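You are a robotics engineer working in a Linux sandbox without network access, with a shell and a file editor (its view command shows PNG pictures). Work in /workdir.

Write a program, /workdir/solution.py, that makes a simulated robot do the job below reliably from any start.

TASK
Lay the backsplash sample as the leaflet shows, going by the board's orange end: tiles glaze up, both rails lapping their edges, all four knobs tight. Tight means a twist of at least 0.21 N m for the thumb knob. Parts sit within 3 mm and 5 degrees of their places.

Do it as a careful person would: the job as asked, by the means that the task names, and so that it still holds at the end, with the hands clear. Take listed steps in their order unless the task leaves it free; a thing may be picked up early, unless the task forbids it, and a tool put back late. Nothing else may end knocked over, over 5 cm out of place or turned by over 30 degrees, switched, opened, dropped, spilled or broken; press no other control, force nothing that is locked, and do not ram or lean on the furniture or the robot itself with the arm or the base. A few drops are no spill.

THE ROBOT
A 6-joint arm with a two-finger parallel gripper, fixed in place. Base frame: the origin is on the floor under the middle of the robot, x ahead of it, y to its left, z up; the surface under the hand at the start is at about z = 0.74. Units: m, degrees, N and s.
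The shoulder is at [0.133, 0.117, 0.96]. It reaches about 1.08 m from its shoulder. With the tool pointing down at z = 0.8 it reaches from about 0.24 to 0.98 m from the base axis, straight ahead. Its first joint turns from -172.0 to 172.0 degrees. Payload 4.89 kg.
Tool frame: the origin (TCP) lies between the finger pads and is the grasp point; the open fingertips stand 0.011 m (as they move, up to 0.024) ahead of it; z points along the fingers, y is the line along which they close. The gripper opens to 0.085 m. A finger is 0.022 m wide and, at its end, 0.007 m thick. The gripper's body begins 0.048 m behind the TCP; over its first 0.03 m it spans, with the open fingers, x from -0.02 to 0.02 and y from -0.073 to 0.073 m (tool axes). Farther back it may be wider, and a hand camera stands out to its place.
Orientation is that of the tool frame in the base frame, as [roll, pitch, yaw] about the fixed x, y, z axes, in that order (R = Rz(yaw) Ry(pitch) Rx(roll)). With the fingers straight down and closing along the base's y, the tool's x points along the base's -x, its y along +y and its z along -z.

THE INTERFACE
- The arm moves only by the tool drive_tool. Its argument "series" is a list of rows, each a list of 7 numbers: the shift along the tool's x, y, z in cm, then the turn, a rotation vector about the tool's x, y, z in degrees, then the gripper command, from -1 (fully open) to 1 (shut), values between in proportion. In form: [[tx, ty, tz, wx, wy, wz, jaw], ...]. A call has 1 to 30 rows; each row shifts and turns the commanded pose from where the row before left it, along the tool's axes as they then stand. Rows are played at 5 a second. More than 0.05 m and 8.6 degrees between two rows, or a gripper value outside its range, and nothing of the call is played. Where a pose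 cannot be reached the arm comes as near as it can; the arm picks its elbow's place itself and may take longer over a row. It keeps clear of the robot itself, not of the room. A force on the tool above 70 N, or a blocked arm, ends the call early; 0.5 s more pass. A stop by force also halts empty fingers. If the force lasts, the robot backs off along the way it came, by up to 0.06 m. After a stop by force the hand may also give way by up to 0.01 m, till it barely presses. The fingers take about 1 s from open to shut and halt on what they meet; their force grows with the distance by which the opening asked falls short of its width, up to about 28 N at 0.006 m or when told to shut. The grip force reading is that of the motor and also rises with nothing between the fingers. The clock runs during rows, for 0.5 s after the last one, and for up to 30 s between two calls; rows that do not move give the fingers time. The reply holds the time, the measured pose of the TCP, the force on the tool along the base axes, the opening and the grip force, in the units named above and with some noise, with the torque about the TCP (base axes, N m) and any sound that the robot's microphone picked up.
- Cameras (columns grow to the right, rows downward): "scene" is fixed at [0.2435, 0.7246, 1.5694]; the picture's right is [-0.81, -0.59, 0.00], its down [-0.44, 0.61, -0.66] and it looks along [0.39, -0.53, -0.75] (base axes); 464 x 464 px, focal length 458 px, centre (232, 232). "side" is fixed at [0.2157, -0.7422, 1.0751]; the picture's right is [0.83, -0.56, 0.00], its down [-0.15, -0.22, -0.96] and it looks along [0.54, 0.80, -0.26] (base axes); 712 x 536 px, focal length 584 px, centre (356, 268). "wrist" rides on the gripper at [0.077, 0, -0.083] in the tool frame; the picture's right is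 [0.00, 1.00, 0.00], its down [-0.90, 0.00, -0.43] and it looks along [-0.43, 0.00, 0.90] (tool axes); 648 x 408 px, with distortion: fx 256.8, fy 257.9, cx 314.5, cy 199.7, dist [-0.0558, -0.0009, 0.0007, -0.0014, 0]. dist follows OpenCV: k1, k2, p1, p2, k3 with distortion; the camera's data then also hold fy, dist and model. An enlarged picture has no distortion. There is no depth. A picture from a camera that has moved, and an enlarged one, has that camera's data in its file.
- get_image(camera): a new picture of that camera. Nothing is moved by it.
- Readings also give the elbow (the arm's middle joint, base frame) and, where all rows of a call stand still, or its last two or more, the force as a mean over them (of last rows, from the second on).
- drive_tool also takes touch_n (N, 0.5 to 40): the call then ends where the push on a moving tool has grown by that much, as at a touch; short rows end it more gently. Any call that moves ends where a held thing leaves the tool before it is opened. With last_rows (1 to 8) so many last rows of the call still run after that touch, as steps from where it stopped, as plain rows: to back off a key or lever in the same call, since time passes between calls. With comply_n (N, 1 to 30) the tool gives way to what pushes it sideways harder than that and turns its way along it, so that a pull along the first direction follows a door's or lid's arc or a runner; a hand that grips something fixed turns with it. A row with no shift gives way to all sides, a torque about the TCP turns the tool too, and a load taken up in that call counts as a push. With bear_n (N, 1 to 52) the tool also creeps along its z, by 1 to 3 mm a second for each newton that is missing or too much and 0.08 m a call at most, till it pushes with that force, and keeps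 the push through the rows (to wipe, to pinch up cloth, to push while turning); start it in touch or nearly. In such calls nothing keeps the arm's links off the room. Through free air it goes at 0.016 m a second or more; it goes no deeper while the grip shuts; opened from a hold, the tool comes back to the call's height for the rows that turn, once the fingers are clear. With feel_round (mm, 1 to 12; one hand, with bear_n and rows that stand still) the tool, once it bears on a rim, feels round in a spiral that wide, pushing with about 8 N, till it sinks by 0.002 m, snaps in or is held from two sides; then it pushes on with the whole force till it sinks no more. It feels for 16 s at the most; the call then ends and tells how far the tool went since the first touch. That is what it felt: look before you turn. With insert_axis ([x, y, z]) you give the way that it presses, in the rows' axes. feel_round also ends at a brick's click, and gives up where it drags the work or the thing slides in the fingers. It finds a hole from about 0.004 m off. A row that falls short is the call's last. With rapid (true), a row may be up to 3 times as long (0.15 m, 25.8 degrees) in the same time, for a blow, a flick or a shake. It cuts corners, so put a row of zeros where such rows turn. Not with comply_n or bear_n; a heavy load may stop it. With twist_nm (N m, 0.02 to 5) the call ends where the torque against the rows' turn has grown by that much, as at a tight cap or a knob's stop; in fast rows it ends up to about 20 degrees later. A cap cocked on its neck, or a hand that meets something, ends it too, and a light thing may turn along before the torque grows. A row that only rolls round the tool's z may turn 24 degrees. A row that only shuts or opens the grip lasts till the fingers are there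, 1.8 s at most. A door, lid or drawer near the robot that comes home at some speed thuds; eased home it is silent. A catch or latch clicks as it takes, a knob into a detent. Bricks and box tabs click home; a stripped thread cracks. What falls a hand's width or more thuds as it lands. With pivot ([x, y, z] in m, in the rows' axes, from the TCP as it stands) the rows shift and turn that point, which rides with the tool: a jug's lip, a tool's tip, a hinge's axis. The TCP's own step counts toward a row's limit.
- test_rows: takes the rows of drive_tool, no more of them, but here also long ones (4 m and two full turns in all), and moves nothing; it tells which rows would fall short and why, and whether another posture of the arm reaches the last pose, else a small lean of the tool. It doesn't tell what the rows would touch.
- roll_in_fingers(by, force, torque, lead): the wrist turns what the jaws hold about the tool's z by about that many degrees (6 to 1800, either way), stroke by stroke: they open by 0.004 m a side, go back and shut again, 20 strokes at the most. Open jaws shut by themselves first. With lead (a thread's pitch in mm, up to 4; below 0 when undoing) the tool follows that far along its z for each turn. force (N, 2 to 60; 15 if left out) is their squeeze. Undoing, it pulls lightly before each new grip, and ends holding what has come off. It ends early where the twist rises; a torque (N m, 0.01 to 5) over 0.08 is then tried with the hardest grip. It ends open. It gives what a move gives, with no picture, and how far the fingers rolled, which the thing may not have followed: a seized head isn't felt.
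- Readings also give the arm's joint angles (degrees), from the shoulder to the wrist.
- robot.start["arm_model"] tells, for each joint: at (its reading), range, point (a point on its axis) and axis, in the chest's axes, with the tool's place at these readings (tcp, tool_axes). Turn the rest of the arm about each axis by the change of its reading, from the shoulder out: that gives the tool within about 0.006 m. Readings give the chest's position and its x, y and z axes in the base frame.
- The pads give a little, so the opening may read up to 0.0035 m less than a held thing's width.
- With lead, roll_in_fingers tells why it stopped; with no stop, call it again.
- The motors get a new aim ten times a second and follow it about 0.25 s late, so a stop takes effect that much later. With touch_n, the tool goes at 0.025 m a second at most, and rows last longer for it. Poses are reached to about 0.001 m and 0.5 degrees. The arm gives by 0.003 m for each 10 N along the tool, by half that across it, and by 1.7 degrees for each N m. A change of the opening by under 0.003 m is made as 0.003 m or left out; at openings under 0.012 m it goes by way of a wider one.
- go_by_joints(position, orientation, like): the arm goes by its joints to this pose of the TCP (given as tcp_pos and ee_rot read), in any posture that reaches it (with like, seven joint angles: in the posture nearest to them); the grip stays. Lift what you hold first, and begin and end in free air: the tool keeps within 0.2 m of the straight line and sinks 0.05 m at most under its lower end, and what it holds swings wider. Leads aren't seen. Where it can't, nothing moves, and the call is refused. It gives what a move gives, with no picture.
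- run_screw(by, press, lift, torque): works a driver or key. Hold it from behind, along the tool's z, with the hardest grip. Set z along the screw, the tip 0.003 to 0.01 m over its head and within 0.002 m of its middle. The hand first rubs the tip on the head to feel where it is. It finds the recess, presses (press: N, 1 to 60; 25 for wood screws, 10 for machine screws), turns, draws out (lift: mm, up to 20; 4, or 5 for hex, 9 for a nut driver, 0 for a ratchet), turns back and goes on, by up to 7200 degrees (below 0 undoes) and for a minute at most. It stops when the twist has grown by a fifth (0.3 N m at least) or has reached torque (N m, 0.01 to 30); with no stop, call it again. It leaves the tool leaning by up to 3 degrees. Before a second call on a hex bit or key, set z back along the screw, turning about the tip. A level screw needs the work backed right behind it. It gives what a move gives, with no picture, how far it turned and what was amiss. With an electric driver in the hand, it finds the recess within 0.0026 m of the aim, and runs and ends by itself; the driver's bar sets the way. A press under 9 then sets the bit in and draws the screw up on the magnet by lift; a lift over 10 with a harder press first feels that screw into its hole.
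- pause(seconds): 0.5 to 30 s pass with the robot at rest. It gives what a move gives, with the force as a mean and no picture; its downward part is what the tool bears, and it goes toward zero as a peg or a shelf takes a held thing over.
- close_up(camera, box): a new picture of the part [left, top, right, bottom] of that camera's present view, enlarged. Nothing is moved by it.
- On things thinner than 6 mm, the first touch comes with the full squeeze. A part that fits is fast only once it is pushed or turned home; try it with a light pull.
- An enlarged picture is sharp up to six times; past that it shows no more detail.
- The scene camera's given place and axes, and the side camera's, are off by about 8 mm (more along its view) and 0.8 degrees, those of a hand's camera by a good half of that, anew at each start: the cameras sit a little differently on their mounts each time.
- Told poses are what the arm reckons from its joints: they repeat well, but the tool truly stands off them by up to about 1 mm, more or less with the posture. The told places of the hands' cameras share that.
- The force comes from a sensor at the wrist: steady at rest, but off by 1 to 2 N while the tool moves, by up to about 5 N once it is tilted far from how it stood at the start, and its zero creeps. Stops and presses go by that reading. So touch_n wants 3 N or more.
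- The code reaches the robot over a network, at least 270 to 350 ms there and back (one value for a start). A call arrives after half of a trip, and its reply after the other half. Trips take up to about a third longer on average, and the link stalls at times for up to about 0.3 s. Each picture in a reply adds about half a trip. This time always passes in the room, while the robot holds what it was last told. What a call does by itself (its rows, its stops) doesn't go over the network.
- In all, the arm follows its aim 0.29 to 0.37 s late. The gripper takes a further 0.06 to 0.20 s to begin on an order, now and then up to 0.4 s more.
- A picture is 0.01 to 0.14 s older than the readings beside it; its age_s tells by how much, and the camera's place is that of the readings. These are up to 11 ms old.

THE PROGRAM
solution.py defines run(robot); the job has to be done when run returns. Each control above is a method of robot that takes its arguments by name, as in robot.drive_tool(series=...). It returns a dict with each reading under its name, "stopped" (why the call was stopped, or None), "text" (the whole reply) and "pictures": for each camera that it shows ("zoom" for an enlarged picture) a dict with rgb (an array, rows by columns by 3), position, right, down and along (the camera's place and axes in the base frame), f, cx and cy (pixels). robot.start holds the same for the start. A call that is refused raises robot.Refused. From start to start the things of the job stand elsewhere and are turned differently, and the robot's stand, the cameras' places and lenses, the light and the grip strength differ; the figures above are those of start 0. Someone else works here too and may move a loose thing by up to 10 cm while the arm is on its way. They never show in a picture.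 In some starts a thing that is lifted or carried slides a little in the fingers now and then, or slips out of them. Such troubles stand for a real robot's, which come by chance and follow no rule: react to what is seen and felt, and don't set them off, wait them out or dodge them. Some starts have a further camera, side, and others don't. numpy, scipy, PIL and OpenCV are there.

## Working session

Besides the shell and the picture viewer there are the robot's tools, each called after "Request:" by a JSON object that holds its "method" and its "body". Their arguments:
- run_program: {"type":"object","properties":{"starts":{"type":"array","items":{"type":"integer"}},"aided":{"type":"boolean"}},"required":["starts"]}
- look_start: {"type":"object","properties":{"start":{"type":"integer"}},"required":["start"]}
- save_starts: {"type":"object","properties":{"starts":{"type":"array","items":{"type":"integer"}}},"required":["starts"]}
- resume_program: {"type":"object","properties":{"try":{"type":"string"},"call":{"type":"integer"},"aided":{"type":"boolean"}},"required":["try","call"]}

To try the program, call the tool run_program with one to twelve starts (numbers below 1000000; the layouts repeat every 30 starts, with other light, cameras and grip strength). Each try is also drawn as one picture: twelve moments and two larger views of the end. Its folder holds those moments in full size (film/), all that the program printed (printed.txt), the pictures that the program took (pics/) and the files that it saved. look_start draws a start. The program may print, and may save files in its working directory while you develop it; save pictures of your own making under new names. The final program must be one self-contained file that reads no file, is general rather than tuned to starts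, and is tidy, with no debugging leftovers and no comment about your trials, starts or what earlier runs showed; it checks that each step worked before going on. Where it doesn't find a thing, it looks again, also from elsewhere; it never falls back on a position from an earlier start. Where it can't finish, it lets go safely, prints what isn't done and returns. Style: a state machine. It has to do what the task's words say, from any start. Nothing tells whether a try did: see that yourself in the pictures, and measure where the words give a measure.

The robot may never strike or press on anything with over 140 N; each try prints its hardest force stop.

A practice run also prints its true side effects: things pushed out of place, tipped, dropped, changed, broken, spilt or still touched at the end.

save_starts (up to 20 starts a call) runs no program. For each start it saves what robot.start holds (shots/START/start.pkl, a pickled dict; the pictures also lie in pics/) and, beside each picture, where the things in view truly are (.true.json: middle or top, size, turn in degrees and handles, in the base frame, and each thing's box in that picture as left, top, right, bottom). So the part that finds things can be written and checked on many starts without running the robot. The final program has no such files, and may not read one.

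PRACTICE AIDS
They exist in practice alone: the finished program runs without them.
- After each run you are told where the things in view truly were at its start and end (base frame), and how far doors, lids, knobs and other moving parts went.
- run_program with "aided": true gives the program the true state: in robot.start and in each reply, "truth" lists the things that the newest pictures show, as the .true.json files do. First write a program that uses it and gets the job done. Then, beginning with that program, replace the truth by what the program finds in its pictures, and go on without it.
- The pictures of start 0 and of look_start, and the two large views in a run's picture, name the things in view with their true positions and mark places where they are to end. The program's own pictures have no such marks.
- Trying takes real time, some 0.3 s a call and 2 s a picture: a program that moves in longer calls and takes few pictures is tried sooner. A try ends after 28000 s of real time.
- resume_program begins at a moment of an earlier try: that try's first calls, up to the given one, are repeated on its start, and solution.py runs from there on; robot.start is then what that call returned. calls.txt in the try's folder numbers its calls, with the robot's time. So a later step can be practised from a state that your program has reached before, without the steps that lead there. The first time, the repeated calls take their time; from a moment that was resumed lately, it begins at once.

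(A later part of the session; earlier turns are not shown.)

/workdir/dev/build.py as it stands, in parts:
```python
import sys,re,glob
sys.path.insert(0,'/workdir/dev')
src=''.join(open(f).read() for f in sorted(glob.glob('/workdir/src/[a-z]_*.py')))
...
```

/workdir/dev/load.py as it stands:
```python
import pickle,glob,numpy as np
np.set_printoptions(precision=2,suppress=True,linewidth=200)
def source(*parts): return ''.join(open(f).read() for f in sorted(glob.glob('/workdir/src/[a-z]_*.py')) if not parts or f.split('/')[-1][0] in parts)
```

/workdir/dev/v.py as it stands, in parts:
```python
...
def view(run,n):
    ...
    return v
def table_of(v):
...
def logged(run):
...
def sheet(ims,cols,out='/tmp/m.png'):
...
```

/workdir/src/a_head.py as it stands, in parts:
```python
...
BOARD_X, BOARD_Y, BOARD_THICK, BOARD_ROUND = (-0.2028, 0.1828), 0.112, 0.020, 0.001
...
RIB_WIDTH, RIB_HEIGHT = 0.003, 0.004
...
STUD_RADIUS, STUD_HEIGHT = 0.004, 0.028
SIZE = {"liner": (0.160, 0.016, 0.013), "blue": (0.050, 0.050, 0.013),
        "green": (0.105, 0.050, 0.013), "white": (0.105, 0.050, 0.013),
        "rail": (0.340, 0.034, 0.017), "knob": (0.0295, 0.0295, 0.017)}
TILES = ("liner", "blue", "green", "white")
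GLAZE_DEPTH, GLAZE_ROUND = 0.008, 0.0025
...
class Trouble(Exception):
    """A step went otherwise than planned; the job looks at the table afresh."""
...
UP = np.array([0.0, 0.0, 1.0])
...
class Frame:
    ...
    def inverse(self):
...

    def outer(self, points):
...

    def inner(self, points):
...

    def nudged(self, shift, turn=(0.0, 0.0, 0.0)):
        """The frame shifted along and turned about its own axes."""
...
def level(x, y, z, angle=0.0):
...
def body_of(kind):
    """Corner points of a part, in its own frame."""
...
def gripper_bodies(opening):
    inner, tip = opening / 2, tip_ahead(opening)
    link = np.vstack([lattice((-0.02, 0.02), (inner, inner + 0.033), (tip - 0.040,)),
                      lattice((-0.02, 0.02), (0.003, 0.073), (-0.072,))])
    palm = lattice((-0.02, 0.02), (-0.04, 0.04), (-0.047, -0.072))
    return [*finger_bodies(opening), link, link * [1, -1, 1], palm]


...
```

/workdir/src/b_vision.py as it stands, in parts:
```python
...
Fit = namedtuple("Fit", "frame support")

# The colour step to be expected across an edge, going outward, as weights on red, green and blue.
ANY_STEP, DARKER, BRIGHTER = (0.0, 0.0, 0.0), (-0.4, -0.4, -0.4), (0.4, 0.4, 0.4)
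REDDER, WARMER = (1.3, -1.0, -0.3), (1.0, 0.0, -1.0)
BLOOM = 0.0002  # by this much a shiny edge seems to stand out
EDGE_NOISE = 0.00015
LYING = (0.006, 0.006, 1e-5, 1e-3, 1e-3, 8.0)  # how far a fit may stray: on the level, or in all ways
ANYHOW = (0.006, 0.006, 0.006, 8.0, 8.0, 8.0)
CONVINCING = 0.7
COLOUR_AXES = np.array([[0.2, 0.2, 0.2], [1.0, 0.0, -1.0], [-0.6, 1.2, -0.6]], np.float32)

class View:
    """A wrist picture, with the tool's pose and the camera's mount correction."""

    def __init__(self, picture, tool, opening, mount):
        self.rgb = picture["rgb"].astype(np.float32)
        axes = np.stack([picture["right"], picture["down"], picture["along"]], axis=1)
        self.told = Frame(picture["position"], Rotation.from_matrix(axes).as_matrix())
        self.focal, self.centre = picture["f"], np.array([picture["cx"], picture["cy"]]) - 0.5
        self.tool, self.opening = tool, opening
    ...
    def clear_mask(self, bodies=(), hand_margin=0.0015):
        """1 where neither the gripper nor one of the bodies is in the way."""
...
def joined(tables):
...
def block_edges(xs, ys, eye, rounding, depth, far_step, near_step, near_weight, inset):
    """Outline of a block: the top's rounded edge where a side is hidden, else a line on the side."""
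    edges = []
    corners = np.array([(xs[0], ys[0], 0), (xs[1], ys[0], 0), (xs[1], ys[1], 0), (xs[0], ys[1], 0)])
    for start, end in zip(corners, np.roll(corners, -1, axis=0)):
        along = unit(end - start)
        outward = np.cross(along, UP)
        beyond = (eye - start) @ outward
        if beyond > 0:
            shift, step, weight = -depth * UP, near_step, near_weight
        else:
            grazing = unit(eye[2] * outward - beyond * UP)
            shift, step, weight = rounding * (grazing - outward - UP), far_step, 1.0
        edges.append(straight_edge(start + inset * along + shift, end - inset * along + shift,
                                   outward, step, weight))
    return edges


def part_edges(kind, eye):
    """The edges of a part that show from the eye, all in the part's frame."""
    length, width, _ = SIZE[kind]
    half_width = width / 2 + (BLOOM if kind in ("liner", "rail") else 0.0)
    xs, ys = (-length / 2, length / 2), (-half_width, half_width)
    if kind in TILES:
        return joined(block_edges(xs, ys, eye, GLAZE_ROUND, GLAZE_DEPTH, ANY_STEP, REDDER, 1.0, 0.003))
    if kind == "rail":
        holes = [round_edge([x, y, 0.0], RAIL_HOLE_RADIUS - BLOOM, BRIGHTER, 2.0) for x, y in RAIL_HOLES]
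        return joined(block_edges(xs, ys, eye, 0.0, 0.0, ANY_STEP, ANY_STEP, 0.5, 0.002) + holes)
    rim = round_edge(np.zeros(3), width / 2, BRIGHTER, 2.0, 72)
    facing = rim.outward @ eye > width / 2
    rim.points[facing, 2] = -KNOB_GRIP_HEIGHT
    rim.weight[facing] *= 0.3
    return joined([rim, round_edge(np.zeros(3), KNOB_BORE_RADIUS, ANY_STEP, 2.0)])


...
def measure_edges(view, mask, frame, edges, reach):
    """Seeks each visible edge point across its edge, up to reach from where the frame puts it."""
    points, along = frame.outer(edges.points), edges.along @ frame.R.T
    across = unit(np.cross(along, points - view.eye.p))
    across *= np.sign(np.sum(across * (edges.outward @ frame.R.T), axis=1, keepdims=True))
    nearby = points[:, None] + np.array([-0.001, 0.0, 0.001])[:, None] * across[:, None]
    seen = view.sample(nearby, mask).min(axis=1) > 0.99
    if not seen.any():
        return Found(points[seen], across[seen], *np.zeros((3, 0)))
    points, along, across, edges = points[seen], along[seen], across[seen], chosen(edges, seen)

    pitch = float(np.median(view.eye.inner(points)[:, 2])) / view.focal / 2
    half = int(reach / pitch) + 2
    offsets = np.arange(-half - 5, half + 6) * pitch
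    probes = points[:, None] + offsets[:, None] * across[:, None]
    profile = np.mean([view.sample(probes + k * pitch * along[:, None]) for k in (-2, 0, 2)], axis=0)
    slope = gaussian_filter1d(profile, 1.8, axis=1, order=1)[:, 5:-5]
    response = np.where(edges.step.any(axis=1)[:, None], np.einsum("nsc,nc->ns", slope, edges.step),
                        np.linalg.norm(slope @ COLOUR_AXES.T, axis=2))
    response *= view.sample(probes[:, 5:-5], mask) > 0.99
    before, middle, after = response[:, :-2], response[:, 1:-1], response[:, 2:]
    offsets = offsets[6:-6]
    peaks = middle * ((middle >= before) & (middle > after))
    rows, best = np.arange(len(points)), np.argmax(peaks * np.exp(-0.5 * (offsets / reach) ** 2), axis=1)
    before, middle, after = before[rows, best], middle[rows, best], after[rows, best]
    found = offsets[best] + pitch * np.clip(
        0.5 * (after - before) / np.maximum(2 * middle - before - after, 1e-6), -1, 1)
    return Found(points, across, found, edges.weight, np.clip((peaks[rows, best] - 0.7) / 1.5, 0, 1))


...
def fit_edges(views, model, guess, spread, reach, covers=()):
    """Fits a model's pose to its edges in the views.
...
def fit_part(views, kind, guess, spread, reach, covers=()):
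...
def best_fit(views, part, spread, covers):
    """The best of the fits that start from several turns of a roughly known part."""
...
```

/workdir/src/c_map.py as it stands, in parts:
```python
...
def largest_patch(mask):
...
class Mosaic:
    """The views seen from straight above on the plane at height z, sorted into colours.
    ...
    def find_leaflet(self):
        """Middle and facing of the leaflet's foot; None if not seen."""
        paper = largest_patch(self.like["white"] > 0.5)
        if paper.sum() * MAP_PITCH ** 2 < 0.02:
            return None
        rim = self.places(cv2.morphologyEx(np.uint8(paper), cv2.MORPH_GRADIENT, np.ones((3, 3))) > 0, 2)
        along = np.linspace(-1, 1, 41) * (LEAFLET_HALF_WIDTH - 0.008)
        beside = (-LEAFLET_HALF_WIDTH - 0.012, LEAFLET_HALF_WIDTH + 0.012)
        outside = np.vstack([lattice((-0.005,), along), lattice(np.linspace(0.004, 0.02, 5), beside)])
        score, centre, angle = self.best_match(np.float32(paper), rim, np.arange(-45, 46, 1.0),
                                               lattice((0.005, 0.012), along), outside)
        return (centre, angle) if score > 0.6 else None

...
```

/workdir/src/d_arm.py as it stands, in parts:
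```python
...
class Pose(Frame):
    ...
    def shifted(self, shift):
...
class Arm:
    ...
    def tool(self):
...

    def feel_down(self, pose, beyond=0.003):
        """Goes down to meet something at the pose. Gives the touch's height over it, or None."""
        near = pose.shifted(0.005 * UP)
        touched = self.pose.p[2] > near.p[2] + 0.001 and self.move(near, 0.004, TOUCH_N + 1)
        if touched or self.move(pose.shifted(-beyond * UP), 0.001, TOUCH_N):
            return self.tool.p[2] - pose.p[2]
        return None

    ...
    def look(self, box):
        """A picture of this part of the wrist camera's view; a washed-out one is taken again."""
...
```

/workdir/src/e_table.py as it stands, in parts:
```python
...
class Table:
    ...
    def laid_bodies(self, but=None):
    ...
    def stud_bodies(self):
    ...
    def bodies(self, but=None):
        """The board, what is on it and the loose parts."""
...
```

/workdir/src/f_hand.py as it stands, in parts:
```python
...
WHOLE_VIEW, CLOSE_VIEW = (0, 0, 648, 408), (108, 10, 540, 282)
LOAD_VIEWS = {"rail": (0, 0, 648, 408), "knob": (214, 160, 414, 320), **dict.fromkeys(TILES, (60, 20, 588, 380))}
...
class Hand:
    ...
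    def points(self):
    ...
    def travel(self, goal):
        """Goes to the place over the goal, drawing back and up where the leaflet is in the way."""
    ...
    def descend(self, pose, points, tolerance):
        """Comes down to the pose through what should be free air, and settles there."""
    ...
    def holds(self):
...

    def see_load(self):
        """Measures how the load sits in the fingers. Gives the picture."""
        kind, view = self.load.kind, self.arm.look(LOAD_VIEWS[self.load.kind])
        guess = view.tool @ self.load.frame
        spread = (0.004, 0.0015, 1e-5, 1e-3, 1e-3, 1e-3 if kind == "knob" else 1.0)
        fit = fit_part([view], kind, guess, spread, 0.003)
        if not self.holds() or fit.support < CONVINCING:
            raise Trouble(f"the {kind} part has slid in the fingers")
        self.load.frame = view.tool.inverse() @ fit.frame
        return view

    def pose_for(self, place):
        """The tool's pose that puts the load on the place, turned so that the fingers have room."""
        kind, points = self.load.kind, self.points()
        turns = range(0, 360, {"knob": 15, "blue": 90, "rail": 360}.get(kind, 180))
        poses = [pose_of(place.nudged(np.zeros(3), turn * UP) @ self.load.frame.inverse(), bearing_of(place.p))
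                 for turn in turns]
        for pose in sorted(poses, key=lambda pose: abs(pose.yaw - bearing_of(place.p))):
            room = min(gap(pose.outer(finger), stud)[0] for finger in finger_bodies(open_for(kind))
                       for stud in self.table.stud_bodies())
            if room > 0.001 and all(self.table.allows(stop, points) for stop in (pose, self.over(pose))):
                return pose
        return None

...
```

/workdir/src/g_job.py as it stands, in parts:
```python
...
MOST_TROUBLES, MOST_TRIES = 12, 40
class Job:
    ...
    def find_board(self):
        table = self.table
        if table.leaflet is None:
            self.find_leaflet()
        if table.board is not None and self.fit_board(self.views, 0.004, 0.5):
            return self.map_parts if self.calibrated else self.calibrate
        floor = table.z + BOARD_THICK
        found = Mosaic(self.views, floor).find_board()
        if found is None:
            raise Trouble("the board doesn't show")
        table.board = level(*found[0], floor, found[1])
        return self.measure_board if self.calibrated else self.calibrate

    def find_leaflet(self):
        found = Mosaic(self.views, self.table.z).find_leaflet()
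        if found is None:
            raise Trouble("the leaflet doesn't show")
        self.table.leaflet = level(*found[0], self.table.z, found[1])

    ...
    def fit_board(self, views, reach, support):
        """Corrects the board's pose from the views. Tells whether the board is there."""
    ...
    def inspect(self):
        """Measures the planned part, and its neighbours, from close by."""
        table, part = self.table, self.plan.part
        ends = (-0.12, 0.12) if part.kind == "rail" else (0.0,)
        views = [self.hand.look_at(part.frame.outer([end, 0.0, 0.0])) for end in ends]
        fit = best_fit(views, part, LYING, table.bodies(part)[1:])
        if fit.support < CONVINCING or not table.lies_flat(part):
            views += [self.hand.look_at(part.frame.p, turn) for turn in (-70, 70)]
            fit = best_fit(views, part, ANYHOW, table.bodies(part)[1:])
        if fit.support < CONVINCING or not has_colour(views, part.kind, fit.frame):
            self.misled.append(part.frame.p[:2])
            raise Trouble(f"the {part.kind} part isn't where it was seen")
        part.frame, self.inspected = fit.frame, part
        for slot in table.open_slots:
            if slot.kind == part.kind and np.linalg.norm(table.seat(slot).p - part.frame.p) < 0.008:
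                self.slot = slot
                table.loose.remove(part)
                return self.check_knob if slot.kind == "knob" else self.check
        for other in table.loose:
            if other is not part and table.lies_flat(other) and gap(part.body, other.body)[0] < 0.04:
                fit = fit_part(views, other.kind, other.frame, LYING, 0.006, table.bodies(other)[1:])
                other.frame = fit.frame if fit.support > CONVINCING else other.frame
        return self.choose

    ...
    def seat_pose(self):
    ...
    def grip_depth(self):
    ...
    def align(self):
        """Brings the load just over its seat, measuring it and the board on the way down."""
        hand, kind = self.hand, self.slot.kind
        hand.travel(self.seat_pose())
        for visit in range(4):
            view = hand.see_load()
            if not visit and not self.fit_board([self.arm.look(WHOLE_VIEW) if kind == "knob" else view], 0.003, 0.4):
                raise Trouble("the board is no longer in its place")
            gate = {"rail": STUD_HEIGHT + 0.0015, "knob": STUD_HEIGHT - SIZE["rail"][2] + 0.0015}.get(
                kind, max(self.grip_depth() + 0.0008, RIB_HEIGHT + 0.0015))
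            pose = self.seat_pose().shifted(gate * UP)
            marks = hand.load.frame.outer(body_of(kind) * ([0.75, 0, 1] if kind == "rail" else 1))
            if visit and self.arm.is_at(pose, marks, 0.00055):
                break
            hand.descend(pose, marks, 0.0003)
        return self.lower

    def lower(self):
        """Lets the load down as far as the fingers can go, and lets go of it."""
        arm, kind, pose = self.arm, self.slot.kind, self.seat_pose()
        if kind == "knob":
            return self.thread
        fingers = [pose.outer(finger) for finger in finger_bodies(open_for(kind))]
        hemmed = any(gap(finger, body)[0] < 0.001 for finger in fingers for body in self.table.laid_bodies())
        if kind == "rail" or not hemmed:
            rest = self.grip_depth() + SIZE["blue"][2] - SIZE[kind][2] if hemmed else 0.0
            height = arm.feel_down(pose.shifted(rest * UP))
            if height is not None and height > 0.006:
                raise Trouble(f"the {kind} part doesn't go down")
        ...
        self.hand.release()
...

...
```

View /tmp/m.png

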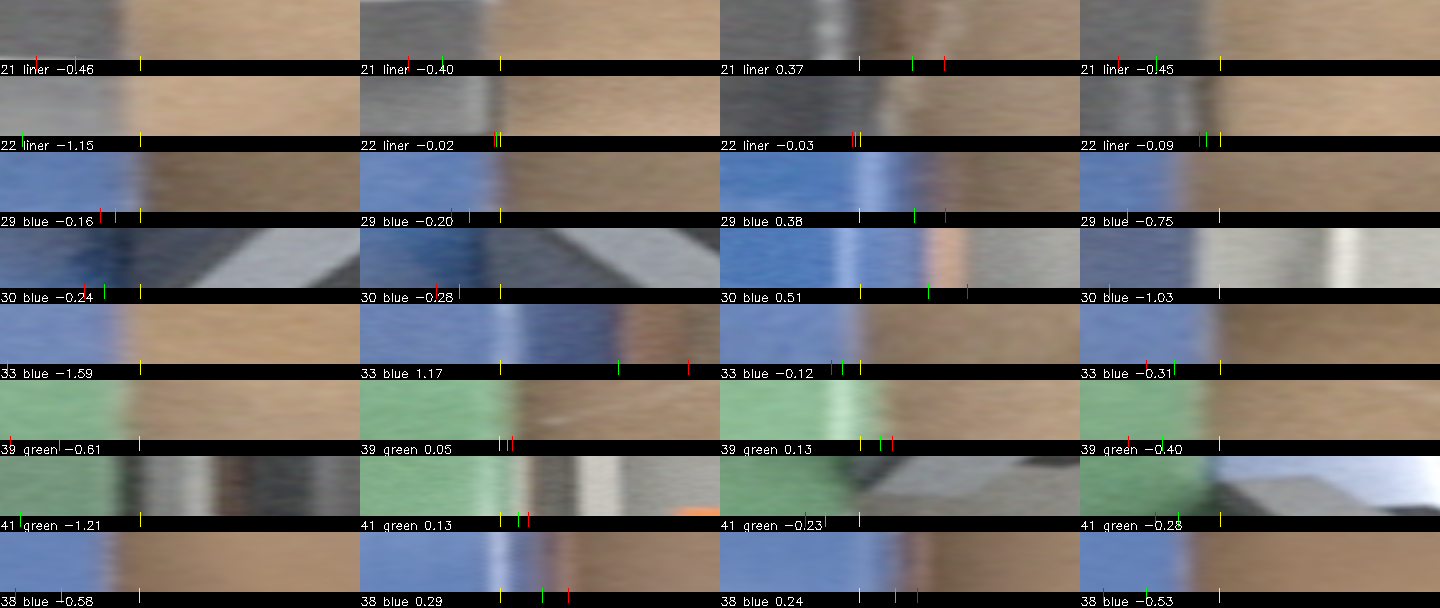

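```bash
cd /workdir && python - <<'E'
p='/workdir/src/b_vision.py'; s=open(p).read()
s=s.replace('''# The colour step to be expected across an edge, going outward, as weights on red, green and blue.
ANY_STEP, DARKER, BRIGHTER = (0.0, 0.0, 0.0), (-0.4, -0.4, -0.4), (0.4, 0.4, 0.4)
REDDER, WARMER = (1.3, -1.0, -0.3), (1.0, 0.0, -1.0)
''','''# The colour step to be expected across an edge, going outward, as weights on light, warmth and green.
ANY_STEP, DARKER, BRIGHTER = (0.0, 0.0, 0.0), (-2.0, 0.0, 0.0), (2.0, 0.0, 0.0)
REDDER, WARMER = (0.0, 0.8, -0.7), (0.0, 1.0, 0.0)
''')
s=s.replace('''class View:''','''def light_and_hue(rgb):
    """Light, warmth and green of colours; the latter two hardly change with shade."""
    hue = 130 * np.log(rgb + 20) @ COLOUR_AXES[1:].T
    return np.concatenate([rgb @ COLOUR_AXES[:1].T, hue], axis=-1)


class View:''')
s=s.replace('''    slope = gaussian_filter1d(profile, 1.8''','''    slope = gaussian_filter1d(light_and_hue(profile), 1.8''')
s=s.replace('np.linalg.norm(slope @ COLOUR_AXES.T, axis=2))','np.linalg.norm(slope, axis=2))')
open(p,'w').write(s)
p='/workdir/src/a_head.py'; s=open(p).read()
s=s.replace('(0.003, 0.073), (-0.072,)','(0.009, 0.073), (-0.072,)')
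open(p,'w').write(s)
E
cat > dev/t9.py <<'E'
import sys; sys.path.insert(0,'dev')
from v import *
import collections
stat=collections.defaultdict(list); sup=collections.defaultdict(list); jit=collections.defaultdict(list)
rng=np.random.default_rng(0)
for run in sorted(glob.glob('runs/'+sys.argv[1])):
    run=run[5:]
    for k,ns,s,f,best in logged(run):
        if k not in TILES or len(ns)>1 or s<.4: continue
        v=view(run,ns[0]); st=v.d['state']
        if st not in('inspect','pick','align','check'): continue
        T=table_of(v); cov=T.stud_bodies()+T.laid_bodies() if st=='check' else []
        fs=[fit_part([v],k,f.nudged([*rng.normal(0,.001,2),0],[0,0,rng.normal(0,.5)]),LYING,.003,cov) for i in range(4)]
        sup[k,st].append(np.mean([g.support for g in fs])); jit[k,st].append(np.ptp([g.frame.p for g in fs],axis=0).max()*1000)
        f=max(fs,key=lambda g:g.support).frame
        def far(eye):
            e=part_edges(k,eye); return e._replace(weight=np.where(e.points[:,2]<-.005,e.weight*.01,e.weight))
        g=fit_edges([v],far,f,LYING,.002,cov).frame
        e=part_edges(k,g.inner(v.eye.p)); P,A,O,_,W=measure_edges(v,v.clear_mask(cov),g,e,.002)
        if not len(P): continue
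        L=g.inner(P); A=A@g.R
        for l,a,o,w in zip(L,A,O,W):
            stat[k,st,'near %.1f'%(int(abs(a[2])*5)/5) if l[2]<-.005 else 'far'].append((o*1000,w))
for k in sorted(stat):
    a=np.array(stat[k])
    if len(a)>30 and (a[:,1]>.05).any(): print(k,len(a),np.percentile(a[a[:,1]>.05,0],[10,50,90]),a[:,1].mean().round(2))
for k in sorted(sup): print(k,len(sup[k]),'sup',np.percentile(sup[k],[0,50]),'jit',np.percentile(jit[k],[50,100]))
E
python dev/t9.py '011*'
```

```text
('blue', 'align', 'far') 182 [-0.17 -0.02  0.05] 1.0
('blue', 'align', 'near 0.4') 112 [-0.6  -0.37 -0.16] 1.0
('blue', 'check', 'far') 168 [-0.09  0.02  0.17] 1.0
('blue', 'check', 'near 0.2') 56 [-1.83 -1.56 -0.28] 1.0
('blue', 'inspect', 'far') 462 [-0.05  0.04  0.36] 1.0
('blue', 'inspect', 'near 0.0') 42 [-0.55 -0.35 -0.22] 1.0
('blue', 'inspect', 'near 0.2') 140 [-0.84 -0.71 -0.51] 1.0
('blue', 'inspect', 'near 0.6') 56 [-0.23 -0.16  0.01] 1.0
('blue', 'pick', 'far') 168 [-0.03  0.2   0.44] 1.0
('blue', 'pick', 'near 0.2') 56 [-1.27 -1.05 -0.52] 1.0
('green', 'align', 'far') 265 [-0.16  0.14  0.31] 1.0
('green', 'align', 'near 0.0') 70 [-0.76 -0.58 -0.36] 1.0
('green', 'check', 'far') 120 [-0.2   0.03  0.31] 1.0
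('green', 'check', 'near 0.2') 48 [-1.22 -0.28 -0.13] 1.0
('green', 'inspect', 'far') 441 [-0.06  0.12  0.32] 1.0
('green', 'inspect', 'near 0.0') 85 [-0.58 -0.17  0.54] 1.0
('green', 'inspect', 'near 0.2') 32 [-0.77 -0.68 -0.61] 1.0
('green', 'inspect', 'near 0.4') 96 [-0.21 -0.11  0.03] 1.0
('green', 'pick', 'far') 234 [-0.02  0.19  0.32] 1.0
('green', 'pick', 'near 0.0') 42 [-0.21  0.06  0.13] 1.0
('liner', 'align', 'far') 775 [-0.56  0.01  0.32] 1.0
('liner', 'check', 'far') 426 [-0.06  0.15  1.55] 1.0
('liner', 'check', 'near 0.0') 102 [-1.93 -0.05  0.33] 0.1
('liner', 'inspect', 'far') 342 [-0.16 -0.    0.17] 1.0
('liner', 'inspect', 'near 0.0') 102 [-2.14 -1.74 -1.17] 0.04
('liner', 'inspect', 'near 0.2') 204 [-2.29 -1.92 -1.62] 0.7
('liner', 'pick', 'far') 430 [-0.22  0.12  0.47] 1.0
('white', 'inspect', 'far') 209 [-0.04  0.02  0.1 ] 1.0
('white', 'inspect', 'near 0.0') 111 [-0.38  0.24  0.57] 1.0
('white', 'pick', 'far') 78 [0.02 0.13 0.2 ] 1.0
('blue', 'align') 9 sup [1. 1.] jit [0.01 0.03]
('blue', 'check') 4 sup [0.75 0.86] jit [0. 0.]
('blue', 'inspect') 13 sup [0.77 1.  ] jit [0.01 0.07]
('blue', 'pick') 4 sup [0.69 0.75] jit [0.01 0.02]
('green', 'align') 5 sup [0.97 0.99] jit [0.   0.01]
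('green', 'check') 2 sup [0.81 0.9 ] jit [0.01 0.01]
('green', 'inspect') 8 sup [0.85 1.  ] jit [0. 0.]
('green', 'pick') 3 sup [1. 1.] jit [0.   0.01]
('liner', 'align') 14 sup [0.88 0.97] jit [0.01 0.7 ]
('liner', 'check') 5 sup [0.5  0.67] jit [0.   1.26]
('liner', 'inspect') 6 sup [0.72 0.75] jit [0.   0.01]
('liner', 'pick') 4 sup [0.93 0.95] jit [0.01 0.01]
('white', 'inspect') 5 sup [1. 1.] jit [0. 0.]
('white', 'pick') 1 sup [1. 1.] jit [0. 0.]
```

```bash
cd /workdir && python - <<'E'
p='/workdir/src/b_vision.py'; s=open(p).read()
s=s.replace('''        if beyond > 0:
            shift, step, weight = -depth * UP, near_step, near_weight
''','''        if beyond > 0.1 * eye[2]:
            shift, step, weight = -depth * UP - 0.25 * rounding * outward, near_step, near_weight
''')
s=s.replace('''        return joined(block_edges(xs, ys, eye, GLAZE_ROUND, GLAZE_DEPTH, ANY_STEP, REDDER, 1.0, 0.003))''','''        clay_shows = 0.02 if kind == "liner" else 0.4  # in shade, clay is as dark as the black glaze
        return joined(block_edges(xs, ys, eye, GLAZE_ROUND, GLAZE_DEPTH, ANY_STEP, REDDER, clay_shows, 0.003))''')
open(p,'w').write(s)
E
python dev/t9.py '011*'
cat > dev/t10.py <<'E'
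import sys; sys.path.insert(0,'dev')
from v import *
run=sys.argv[1]; n0=int(sys.argv[2]); vs=[view(run,n) for n in range(n0,n0+8)]
M=Mosaic(vs,float(sys.argv[3]) if len(sys.argv)>3 else .74); print(M.find_leaflet(), M.find_board())
im=np.clip(M.colour,0,255).astype('u1')[::-1,::-1]; w=np.repeat((M.like['white']*255).astype('u1')[::-1,::-1,None],3,2)
sheet([im,w],2)
E
python dev/t10.py 011_start60 0
```

```text
('blue', 'align', 'far') 182 [-0.17 -0.02  0.05] 1.0
('blue', 'align', 'near 0.4') 112 [-0.03  0.2   0.41] 1.0
('blue', 'check', 'far') 168 [-0.09  0.02  0.17] 1.0
('blue', 'check', 'near 0.2') 56 [-1.23 -1.05  0.31] 1.0
('blue', 'inspect', 'far') 504 [-0.04  0.06  0.33] 1.0
('blue', 'inspect', 'near 0.2') 140 [-0.24 -0.1   0.09] 1.0
('blue', 'inspect', 'near 0.6') 56 [0.22 0.3  0.51] 1.0
('blue', 'pick', 'far') 168 [-0.03  0.2   0.44] 1.0
('blue', 'pick', 'near 0.2') 56 [-0.68 -0.46  0.07] 1.0
('green', 'align', 'far') 265 [-0.16  0.14  0.31] 1.0
('green', 'align', 'near 0.0') 70 [-0.16  0.05  0.26] 1.0
('green', 'check', 'far') 120 [-0.2   0.03  0.31] 1.0
('green', 'check', 'near 0.2') 64 [-0.7   0.3   0.45] 1.0
('green', 'inspect', 'far') 459 [-0.05  0.14  0.36] 1.0
('green', 'inspect', 'near 0.0') 64 [0.03 0.33 0.54] 1.0
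('green', 'inspect', 'near 0.2') 32 [-0.16 -0.07  0.  ] 1.0
('green', 'inspect', 'near 0.4') 96 [0.32 0.44 0.58] 1.0
('green', 'pick', 'far') 262 [0.03 0.19 0.32] 1.0
('liner', 'align', 'far') 775 [-0.56  0.01  0.32] 1.0
('liner', 'check', 'far') 528 [-0.05  0.18  1.38] 1.0
('liner', 'inspect', 'far') 444 [-0.1   0.05  1.01] 0.99
('liner', 'inspect', 'near 0.2') 204 [-1.96 -1.59 -1.06] 0.99
('liner', 'pick', 'far') 430 [-0.22  0.12  0.47] 1.0
('white', 'inspect', 'far') 257 [-0.02  0.07  0.17] 1.0
('white', 'inspect', 'near 0.0') 60 [0.1  0.49 0.95] 1.0
('white', 'pick', 'far') 78 [0.02 0.13 0.2 ] 1.0
('blue', 'align') 9 sup [1. 1.] jit [0.01 0.03]
('blue', 'check') 4 sup [0.87 0.93] jit [0.   0.01]
('blue', 'inspect') 13 sup [0.73 1.  ] jit [0.   0.05]
('blue', 'pick') 4 sup [0.9  0.98] jit [0.01 0.01]
('green', 'align') 5 sup [0.97 1.  ] jit [0.   0.01]
('green', 'check') 2 sup [0.86 0.92] jit [0.   0.01]
('green', 'inspect') 8 sup [0.82 1.  ] jit [0.   0.01]
('green', 'pick') 3 sup [1. 1.] jit [0. 0.]
('liner', 'align') 14 sup [0.88 0.97] jit [0.01 0.7 ]
('liner', 'check') 5 sup [0.6  0.79] jit [0.01 1.09]
('liner', 'inspect') 6 sup [0.68 0.88] jit [0. 0.]
('liner', 'pick') 4 sup [0.93 0.95] jit [0.01 0.01]
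('white', 'inspect') 5 sup [0.86 0.88] jit [0.   0.01]
('white', 'pick') 1 sup [0.88 0.88] jit [0. 0.]
None (array([0.78, 0.08]), np.float64(277.0))
```

View /tmp/m.png

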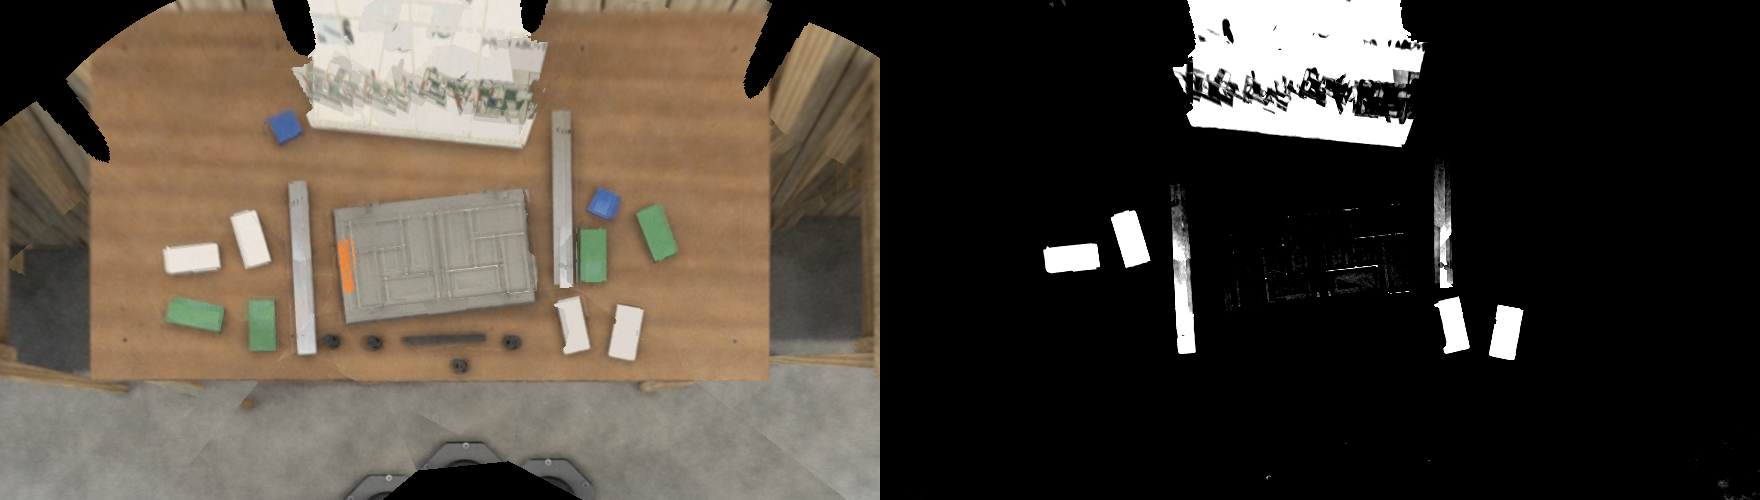

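```bash
cd /workdir && cat > dev/ed.py <<'E'
def ed(name,*pairs):
    import glob
    p=glob.glob(f'/workdir/src/{name}_*.py')[0]; s=open(p).read()
    for a,b in zip(pairs[::2],pairs[1::2]):
        if isinstance(a,tuple):
            i=s.index(a[0]); j=s.index(a[1],i); s=s[:i]+b+s[j:]
        else:
            assert s.count(a)==1,(s.count(a),a); s=s.replace(a,b)
    open(p,'w').write(s)
E
python - <<'E'
import sys; sys.path.insert(0,'/workdir/dev')
from ed import ed
ed('c','''        paper = largest_patch(self.like["white"] > 0.5)
''','''        white = self.like["white"] > 0.5
        paper = white & largest_patch(cv2.dilate(np.uint8(white), np.ones((41, 1))))
''')
ed('d','def feel_down(self, pose, beyond=0.003)','def feel_down(self, pose, beyond=0.007)')
ed('g',('        if table.board is not None and self.fit_board(self.views','    def find_leaflet'),'''        floor = table.z + BOARD_THICK
        found = Mosaic(self.views, floor).find_board()
        if found is not None:
            table.board = level(*found[0], floor, found[1])
        elif table.board is None:
            raise Trouble("the board doesn't show")
        return self.measure_board if self.calibrated else self.calibrate

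''',
'''            fit = best_fit(views, part, ANYHOW, table.bodies(part)[1:])
''','''            fit = best_fit(views, part, ANYHOW, table.bodies(part)[1:])
            height = table.z + SIZE[part.kind][2]
            if abs(fit.frame.p[2] - height) < 0.0025 and fit.frame.slant < 5:
                flat = level(*fit.frame.p[:2], height, fit.frame.angle)
                fit = Fit(fit_part(views, part.kind, flat, LYING, 0.003).frame, fit.support)
''',
('        hand.travel(self.seat_pose())\n','    def lower('),'''        hand.travel(self.seat_pose())
        view = self.arm.look(LOAD_VIEWS[kind])
        hand.load.frame = hand.see_load(view)
        if not self.fit_board([self.arm.look(WHOLE_VIEW) if kind == "knob" else view], 0.003, 0.4):
            raise Trouble("the board is no longer in its place")
        gate = {"rail": STUD_HEIGHT + 0.0015, "knob": STUD_HEIGHT - SIZE["rail"][2] + 0.0015}.get(
            kind, max(self.grip_depth() + 0.0008, RIB_HEIGHT + 0.0015))
        marks = body_of(kind) * ([0.75, 0, 1] if kind == "rail" else 1)
        hand.descend(self.seat_pose().shifted(gate * UP), hand.load.frame.outer(marks), 0.0003)
        slide = hand.see_load(self.arm.look(LOAD_VIEWS[kind])).outer(marks) - hand.load.frame.outer(marks)
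        self.tries[self.slot] += 1
        return self.align if abs(slide).max() > 0.0012 and self.tries[self.slot] < MOST_TRIES else self.lower

''')
ed('f',('    def see_load(self):','    def pose_for'),'''    def see_load(self, view):
        """How the load sits in the fingers, by this picture."""
        kind = self.load.kind
        spread = (0.004, 0.0015, 1e-5, 1e-3, 1e-3, 1e-3 if kind == "knob" else 1.0)
        fit = fit_part([view], kind, view.tool @ self.load.frame, spread, 0.003)
        if not self.holds() or fit.support < CONVINCING:
            raise Trouble(f"the {kind} part has slid in the fingers")
        return view.tool.inverse() @ fit.frame

''')
E
python dev/t10.py 011_start60 0; python dev/build.py dev "lambda J: sum(J.troubles.values())>=4"
```

```text
(array([1.02, 0.12]), np.float64(-5.0)) (array([0.78, 0.08]), np.float64(277.0))
['align', 'calibrate', 'check', 'check_knob', 'choose', 'drag', 'find_board', 'finish', 'give_up', 'inspect', 'lower', 'map_parts', 'measure_board', 'park', 'pick', 'pull_board', 'recover', 'review', 'survey', 'thread', 'turn_knob']
1612 lines
```

Request:
{"method": "run_program", "body": {"starts": [60,63,65,82]}}

```text
start 60: the program ran to its end; ended at 1225 s after 582 calls; force stops 0; side effects: none; picture: runs/012_start60/film.png
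truly, at the start (base frame, m): tile sample board middle [0.78, 0.091, 0.764], turned -84.0 degrees; black liner tile middle [0.619, 0.07, 0.746], turned 2.0 degrees; blue square tile middle [1.034, 0.387, 0.746], turned 115.0 degrees; green long tile middle [0.645, 0.433, 0.746], turned 1.0 degrees; green long tile middle [0.664, 0.563, 0.746], turned -102.0 degrees; white long tile middle [0.814, 0.455, 0.746], turned 17.0 degrees; white long tile middle [0.776, 0.569, 0.746], turned 97.0 degrees; blue square tile middle [0.887, -0.248, 0.746], turned -115.0 degrees; white long tile middle [0.647, -0.184, 0.746], turned 12.0 degrees; white long tile middle [0.634, -0.29, 0.746], turned 170.0 degrees; green long tile middle [0.785, -0.225, 0.746], turned 0.0 degrees; green long tile middle [0.829, -0.35, 0.746], turned -158.0 degrees; edge rail middle [0.755, 0.354, 0.748], turned -177.0 degrees; edge rail middle [0.894, -0.165, 0.748], turned 1.0 degrees; thumb knob middle [0.614, 0.292, 0.748], turned -99.0 degrees; thumb knob middle [0.611, 0.209, 0.748], turned -170.0 degrees
truly, at the end (base frame, m): tile sample board middle [0.78, 0.091, 0.764], turned -84.0 degrees; black liner tile middle [0.781, 0.08, 0.766], turned -84.0 degrees; blue square tile middle [0.791, -0.012, 0.766], turned 97.0 degrees; green long tile middle [0.822, 0.207, 0.766], turned -83.0 degrees; green long tile middle [0.719, 0.14, 0.766], turned -84.0 degrees; white long tile middle [0.804, 0.121, 0.766], turned 7.0 degrees; white long tile middle [0.733, 0.01, 0.766], turned -84.0 degrees; blue square tile middle [0.77, 0.174, 0.766], turned -84.0 degrees; white long tile middle [0.849, -0.033, 0.766], turned 97.0 degrees; white long tile middle [0.737, 0.225, 0.766], turned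 -173.0 degrees; green long tile middle [0.77, -0.069, 0.766], turned 7.0 degrees; green long tile middle [0.812, 0.045, 0.766], turned -174.0 degrees; edge rail middle [0.72, 0.355, 0.748], turned 0.0 degrees; edge rail middle [0.872, 0.091, 0.768], turned 97.0 degrees; thumb knob middle [0.614, 0.292, 0.748], turned -99.0 degrees; thumb knob middle [0.611, 0.209, 0.748], turned -170.0 degrees
drag: the blue part isn't felt in its place
align: the board is no longer in its place
align: the board is no longer in its place
align: the board is no longer in its place
dev stop

start 63: the program ran to its end; ended at 1160 s after 544 calls; force stops 0; side effects: none; picture: runs/012_start63/film.png
truly, at the start (base frame, m): tile sample board middle [0.699, 0.086, 0.764], turned 90.0 degrees; black liner tile middle [0.534, 0.157, 0.746], turned -20.0 degrees; blue square tile middle [0.955, 0.464, 0.746], turned 83.0 degrees; green long tile middle [0.523, 0.462, 0.746], turned -12.0 degrees; green long tile middle [0.569, 0.583, 0.746], turned 124.0 degrees; white long tile middle [0.682, 0.426, 0.746], turned 11.0 degrees; white long tile middle [0.704, 0.562, 0.746], turned 38.0 degrees; blue square tile middle [0.838, -0.274, 0.746], turned 145.0 degrees; white long tile middle [0.556, -0.254, 0.746], turned 8.0 degrees; white long tile middle [0.525, -0.41, 0.746], turned 79.0 degrees; green long tile middle [0.688, -0.263, 0.746], turned 24.0 degrees; green long tile middle [0.673, -0.392, 0.746], turned -176.0 degrees; edge rail middle [0.644, 0.352, 0.748], turned -178.0 degrees; edge rail middle [0.706, -0.15, 0.748], turned -1.0 degrees; thumb knob middle [0.544, 0.279, 0.748], turned -168.0 degrees; thumb knob middle [0.46, 0.214, 0.748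], turned 122.0 degrees
truly, at the end (base frame, m): tile sample board middle [0.698, 0.086, 0.764], turned 89.0 degrees; black liner tile middle [0.698, 0.096, 0.766], turned -91.0 degrees; blue square tile middle [0.698, 0.188, 0.766], turned 89.0 degrees; green long tile middle [0.671, 0.135, 0.766], turned -1.0 degrees; green long tile middle [0.727, 0.243, 0.766], turned 0.0 degrees; white long tile middle [0.723, -0.052, 0.766], turned 0.0 degrees; white long tile middle [0.669, 0.059, 0.766], turned -1.0 degrees; blue square tile middle [0.698, 0.003, 0.766], turned 179.0 degrees; white long tile middle [0.645, 0.217, 0.766], turned -91.0 degrees; white long tile middle [0.754, 0.161, 0.766], turned -91.0 degrees; green long tile middle [0.753, 0.03, 0.766], turned 89.0 degrees; green long tile middle [0.64, -0.024, 0.766], turned -91.0 degrees; edge rail middle [0.605, 0.097, 0.768], turned -91.0 degrees; edge rail middle [0.705, -0.154, 0.748], turned 0.0 degrees; thumb knob middle [0.544, 0.279, 0.748], turned -168.0 degrees; thumb knob middle [0.46, 0.214, 0.748], turned 122.0 degrees
align: the rail part has slid in the fingers
align: the board is no longer in its place
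align: the board is no longer in its place
align: the board is no longer in its place
dev stop

start 65: the program ran to its end; ended at 1410 s after 661 calls; force stops 0; side effects: none; picture: runs/012_start65/film.png
truly, at the start (base frame, m): tile sample board middle [0.855, 0.055, 0.764], turned -92.0 degrees; black liner tile middle [0.673, 0.001, 0.746], turned -19.0 degrees; blue square tile middle [1.0, 0.398, 0.746], turned 12.0 degrees; green long tile middle [0.693, 0.409, 0.746], turned 159.0 degrees; green long tile middle [0.738, 0.509, 0.746], turned -12.0 degrees; white long tile middle [0.896, 0.387, 0.746], turned 11.0 degrees; white long tile middle [0.919, 0.505, 0.746], turned 67.0 degrees; blue square tile middle [0.981, -0.323, 0.746], turned -7.0 degrees; white long tile middle [0.711, -0.275, 0.746], turned -16.0 degrees; white long tile middle [0.707, -0.456, 0.746], turned 121.0 degrees; green long tile middle [0.895, -0.283, 0.746], turned -90.0 degrees; green long tile middle [0.874, -0.423, 0.746], turned 39.0 degrees; edge rail middle [0.805, 0.295, 0.748], turned -180.0 degrees; edge rail middle [0.805, -0.194, 0.748], turned 0.0 degrees; thumb knob middle [0.697, 0.201, 0.748], turned -106.0 degrees; thumb knob middle [0.609, 0.196, 0.748], turned -151.0 degrees
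truly, at the end (base frame, m): tile sample board middle [0.853, 0.054, 0.764], turned -91.0 degrees; black liner tile middle [0.852, 0.045, 0.766], turned -91.0 degrees; blue square tile middle [0.85, -0.049, 0.766], turned -1.0 degrees; green long tile middle [0.8, 0.11, 0.766], turned -91.0 degrees; green long tile middle [0.911, 0.164, 0.766], turned -91.0 degrees; white long tile middle [0.905, -0.078, 0.766], turned 89.0 degrees; white long tile middle [0.796, -0.02, 0.766], turned -91.0 degrees; blue square tile middle [0.854, 0.137, 0.766], turned -1.0 degrees; white long tile middle [0.881, 0.082, 0.766], turned -1.0 degrees; white long tile middle [0.828, 0.192, 0.766], turned 179.0 degrees; green long tile middle [0.879, 0.005, 0.766], turned -2.0 degrees; green long tile middle [0.822, -0.104, 0.766], turned -1.0 degrees; edge rail middle [0.765, 0.295, 0.748], turned 0.0 degrees; edge rail middle [0.944, 0.041, 0.768], turned 89.0 degrees; thumb knob middle [0.697, 0.201, 0.748], turned -106.0 degrees; thumb knob middle [0.609, 0.196, 0.748], turned -151.0 degrees
align: the board is no longer in its place
align: the board is no longer in its place
align: the board is no longer in its place
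align: the board is no longer in its place
dev stop

start 82: the program ran to its end; ended at 1388 s after 637 calls; force stops 0; side effects: none; picture: runs/012_start82/film.png
truly, at the start (base frame, m): tile sample board middle [0.878, 0.139, 0.764], turned -92.0 degrees; black liner tile middle [0.677, 0.164, 0.746], turned -1.0 degrees; blue square tile middle [0.962, 0.516, 0.746], turned -75.0 degrees; green long tile middle [0.679, 0.5, 0.746], turned -173.0 degrees; green long tile middle [0.684, 0.645, 0.746], turned -35.0 degrees; white long tile middle [0.829, 0.473, 0.746], turned 4.0 degrees; white long tile middle [0.816, 0.61, 0.746], turned 157.0 degrees; blue square tile middle [0.957, -0.183, 0.746], turned 120.0 degrees; white long tile middle [0.704, -0.205, 0.746], turned -170.0 degrees; white long tile middle [0.731, -0.373, 0.746], turned 165.0 degrees; green long tile middle [0.835, -0.164, 0.746], turned -1.0 degrees; green long tile middle [0.959, -0.293, 0.746], turned 87.0 degrees; edge rail middle [0.807, 0.399, 0.748], turned 178.0 degrees; edge rail middle [0.805, -0.094, 0.748], turned 0.0 degrees; thumb knob middle [0.641, 0.34, 0.748], turned -88.0 degrees; thumb knob middle [0.628, 0.253, 0.748], turned -126.0 degrees
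truly, at the end (base frame, m): tile sample board middle [0.845, 0.139, 0.764], turned -83.0 degrees; black liner tile middle [0.846, 0.128, 0.766], turned -83.0 degrees; blue square tile middle [0.857, 0.036, 0.766], turned -83.0 degrees; green long tile middle [0.784, 0.188, 0.766], turned -84.0 degrees; green long tile middle [0.878, 0.094, 0.766], turned 6.0 degrees; white long tile middle [0.914, 0.016, 0.766], turned 97.0 degrees; white long tile middle [0.799, 0.058, 0.766], turned 97.0 degrees; blue square tile middle [0.835, 0.222, 0.766], turned 97.0 degrees; white long tile middle [0.801, 0.273, 0.766], turned -173.0 degrees; white long tile middle [0.868, 0.17, 0.766], turned -173.0 degrees; green long tile middle [0.887, 0.254, 0.766], turned -83.0 degrees; green long tile middle [0.836, -0.021, 0.766], turned -174.0 degrees; edge rail middle [0.936, 0.139, 0.768], turned 97.0 degrees; edge rail middle [0.766, 0.4, 0.748], turned 0.0 degrees; thumb knob middle [0.641, 0.34, 0.748], turned -88.0 degrees; thumb knob middle [0.628, 0.253, 0.748], turned -126.0 degrees
pick: the white part isn't in the fingers as it should be
align: the white part has slid in the fingers
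align: the board is no longer in its place
align: the board is no longer in its place
dev stop
```

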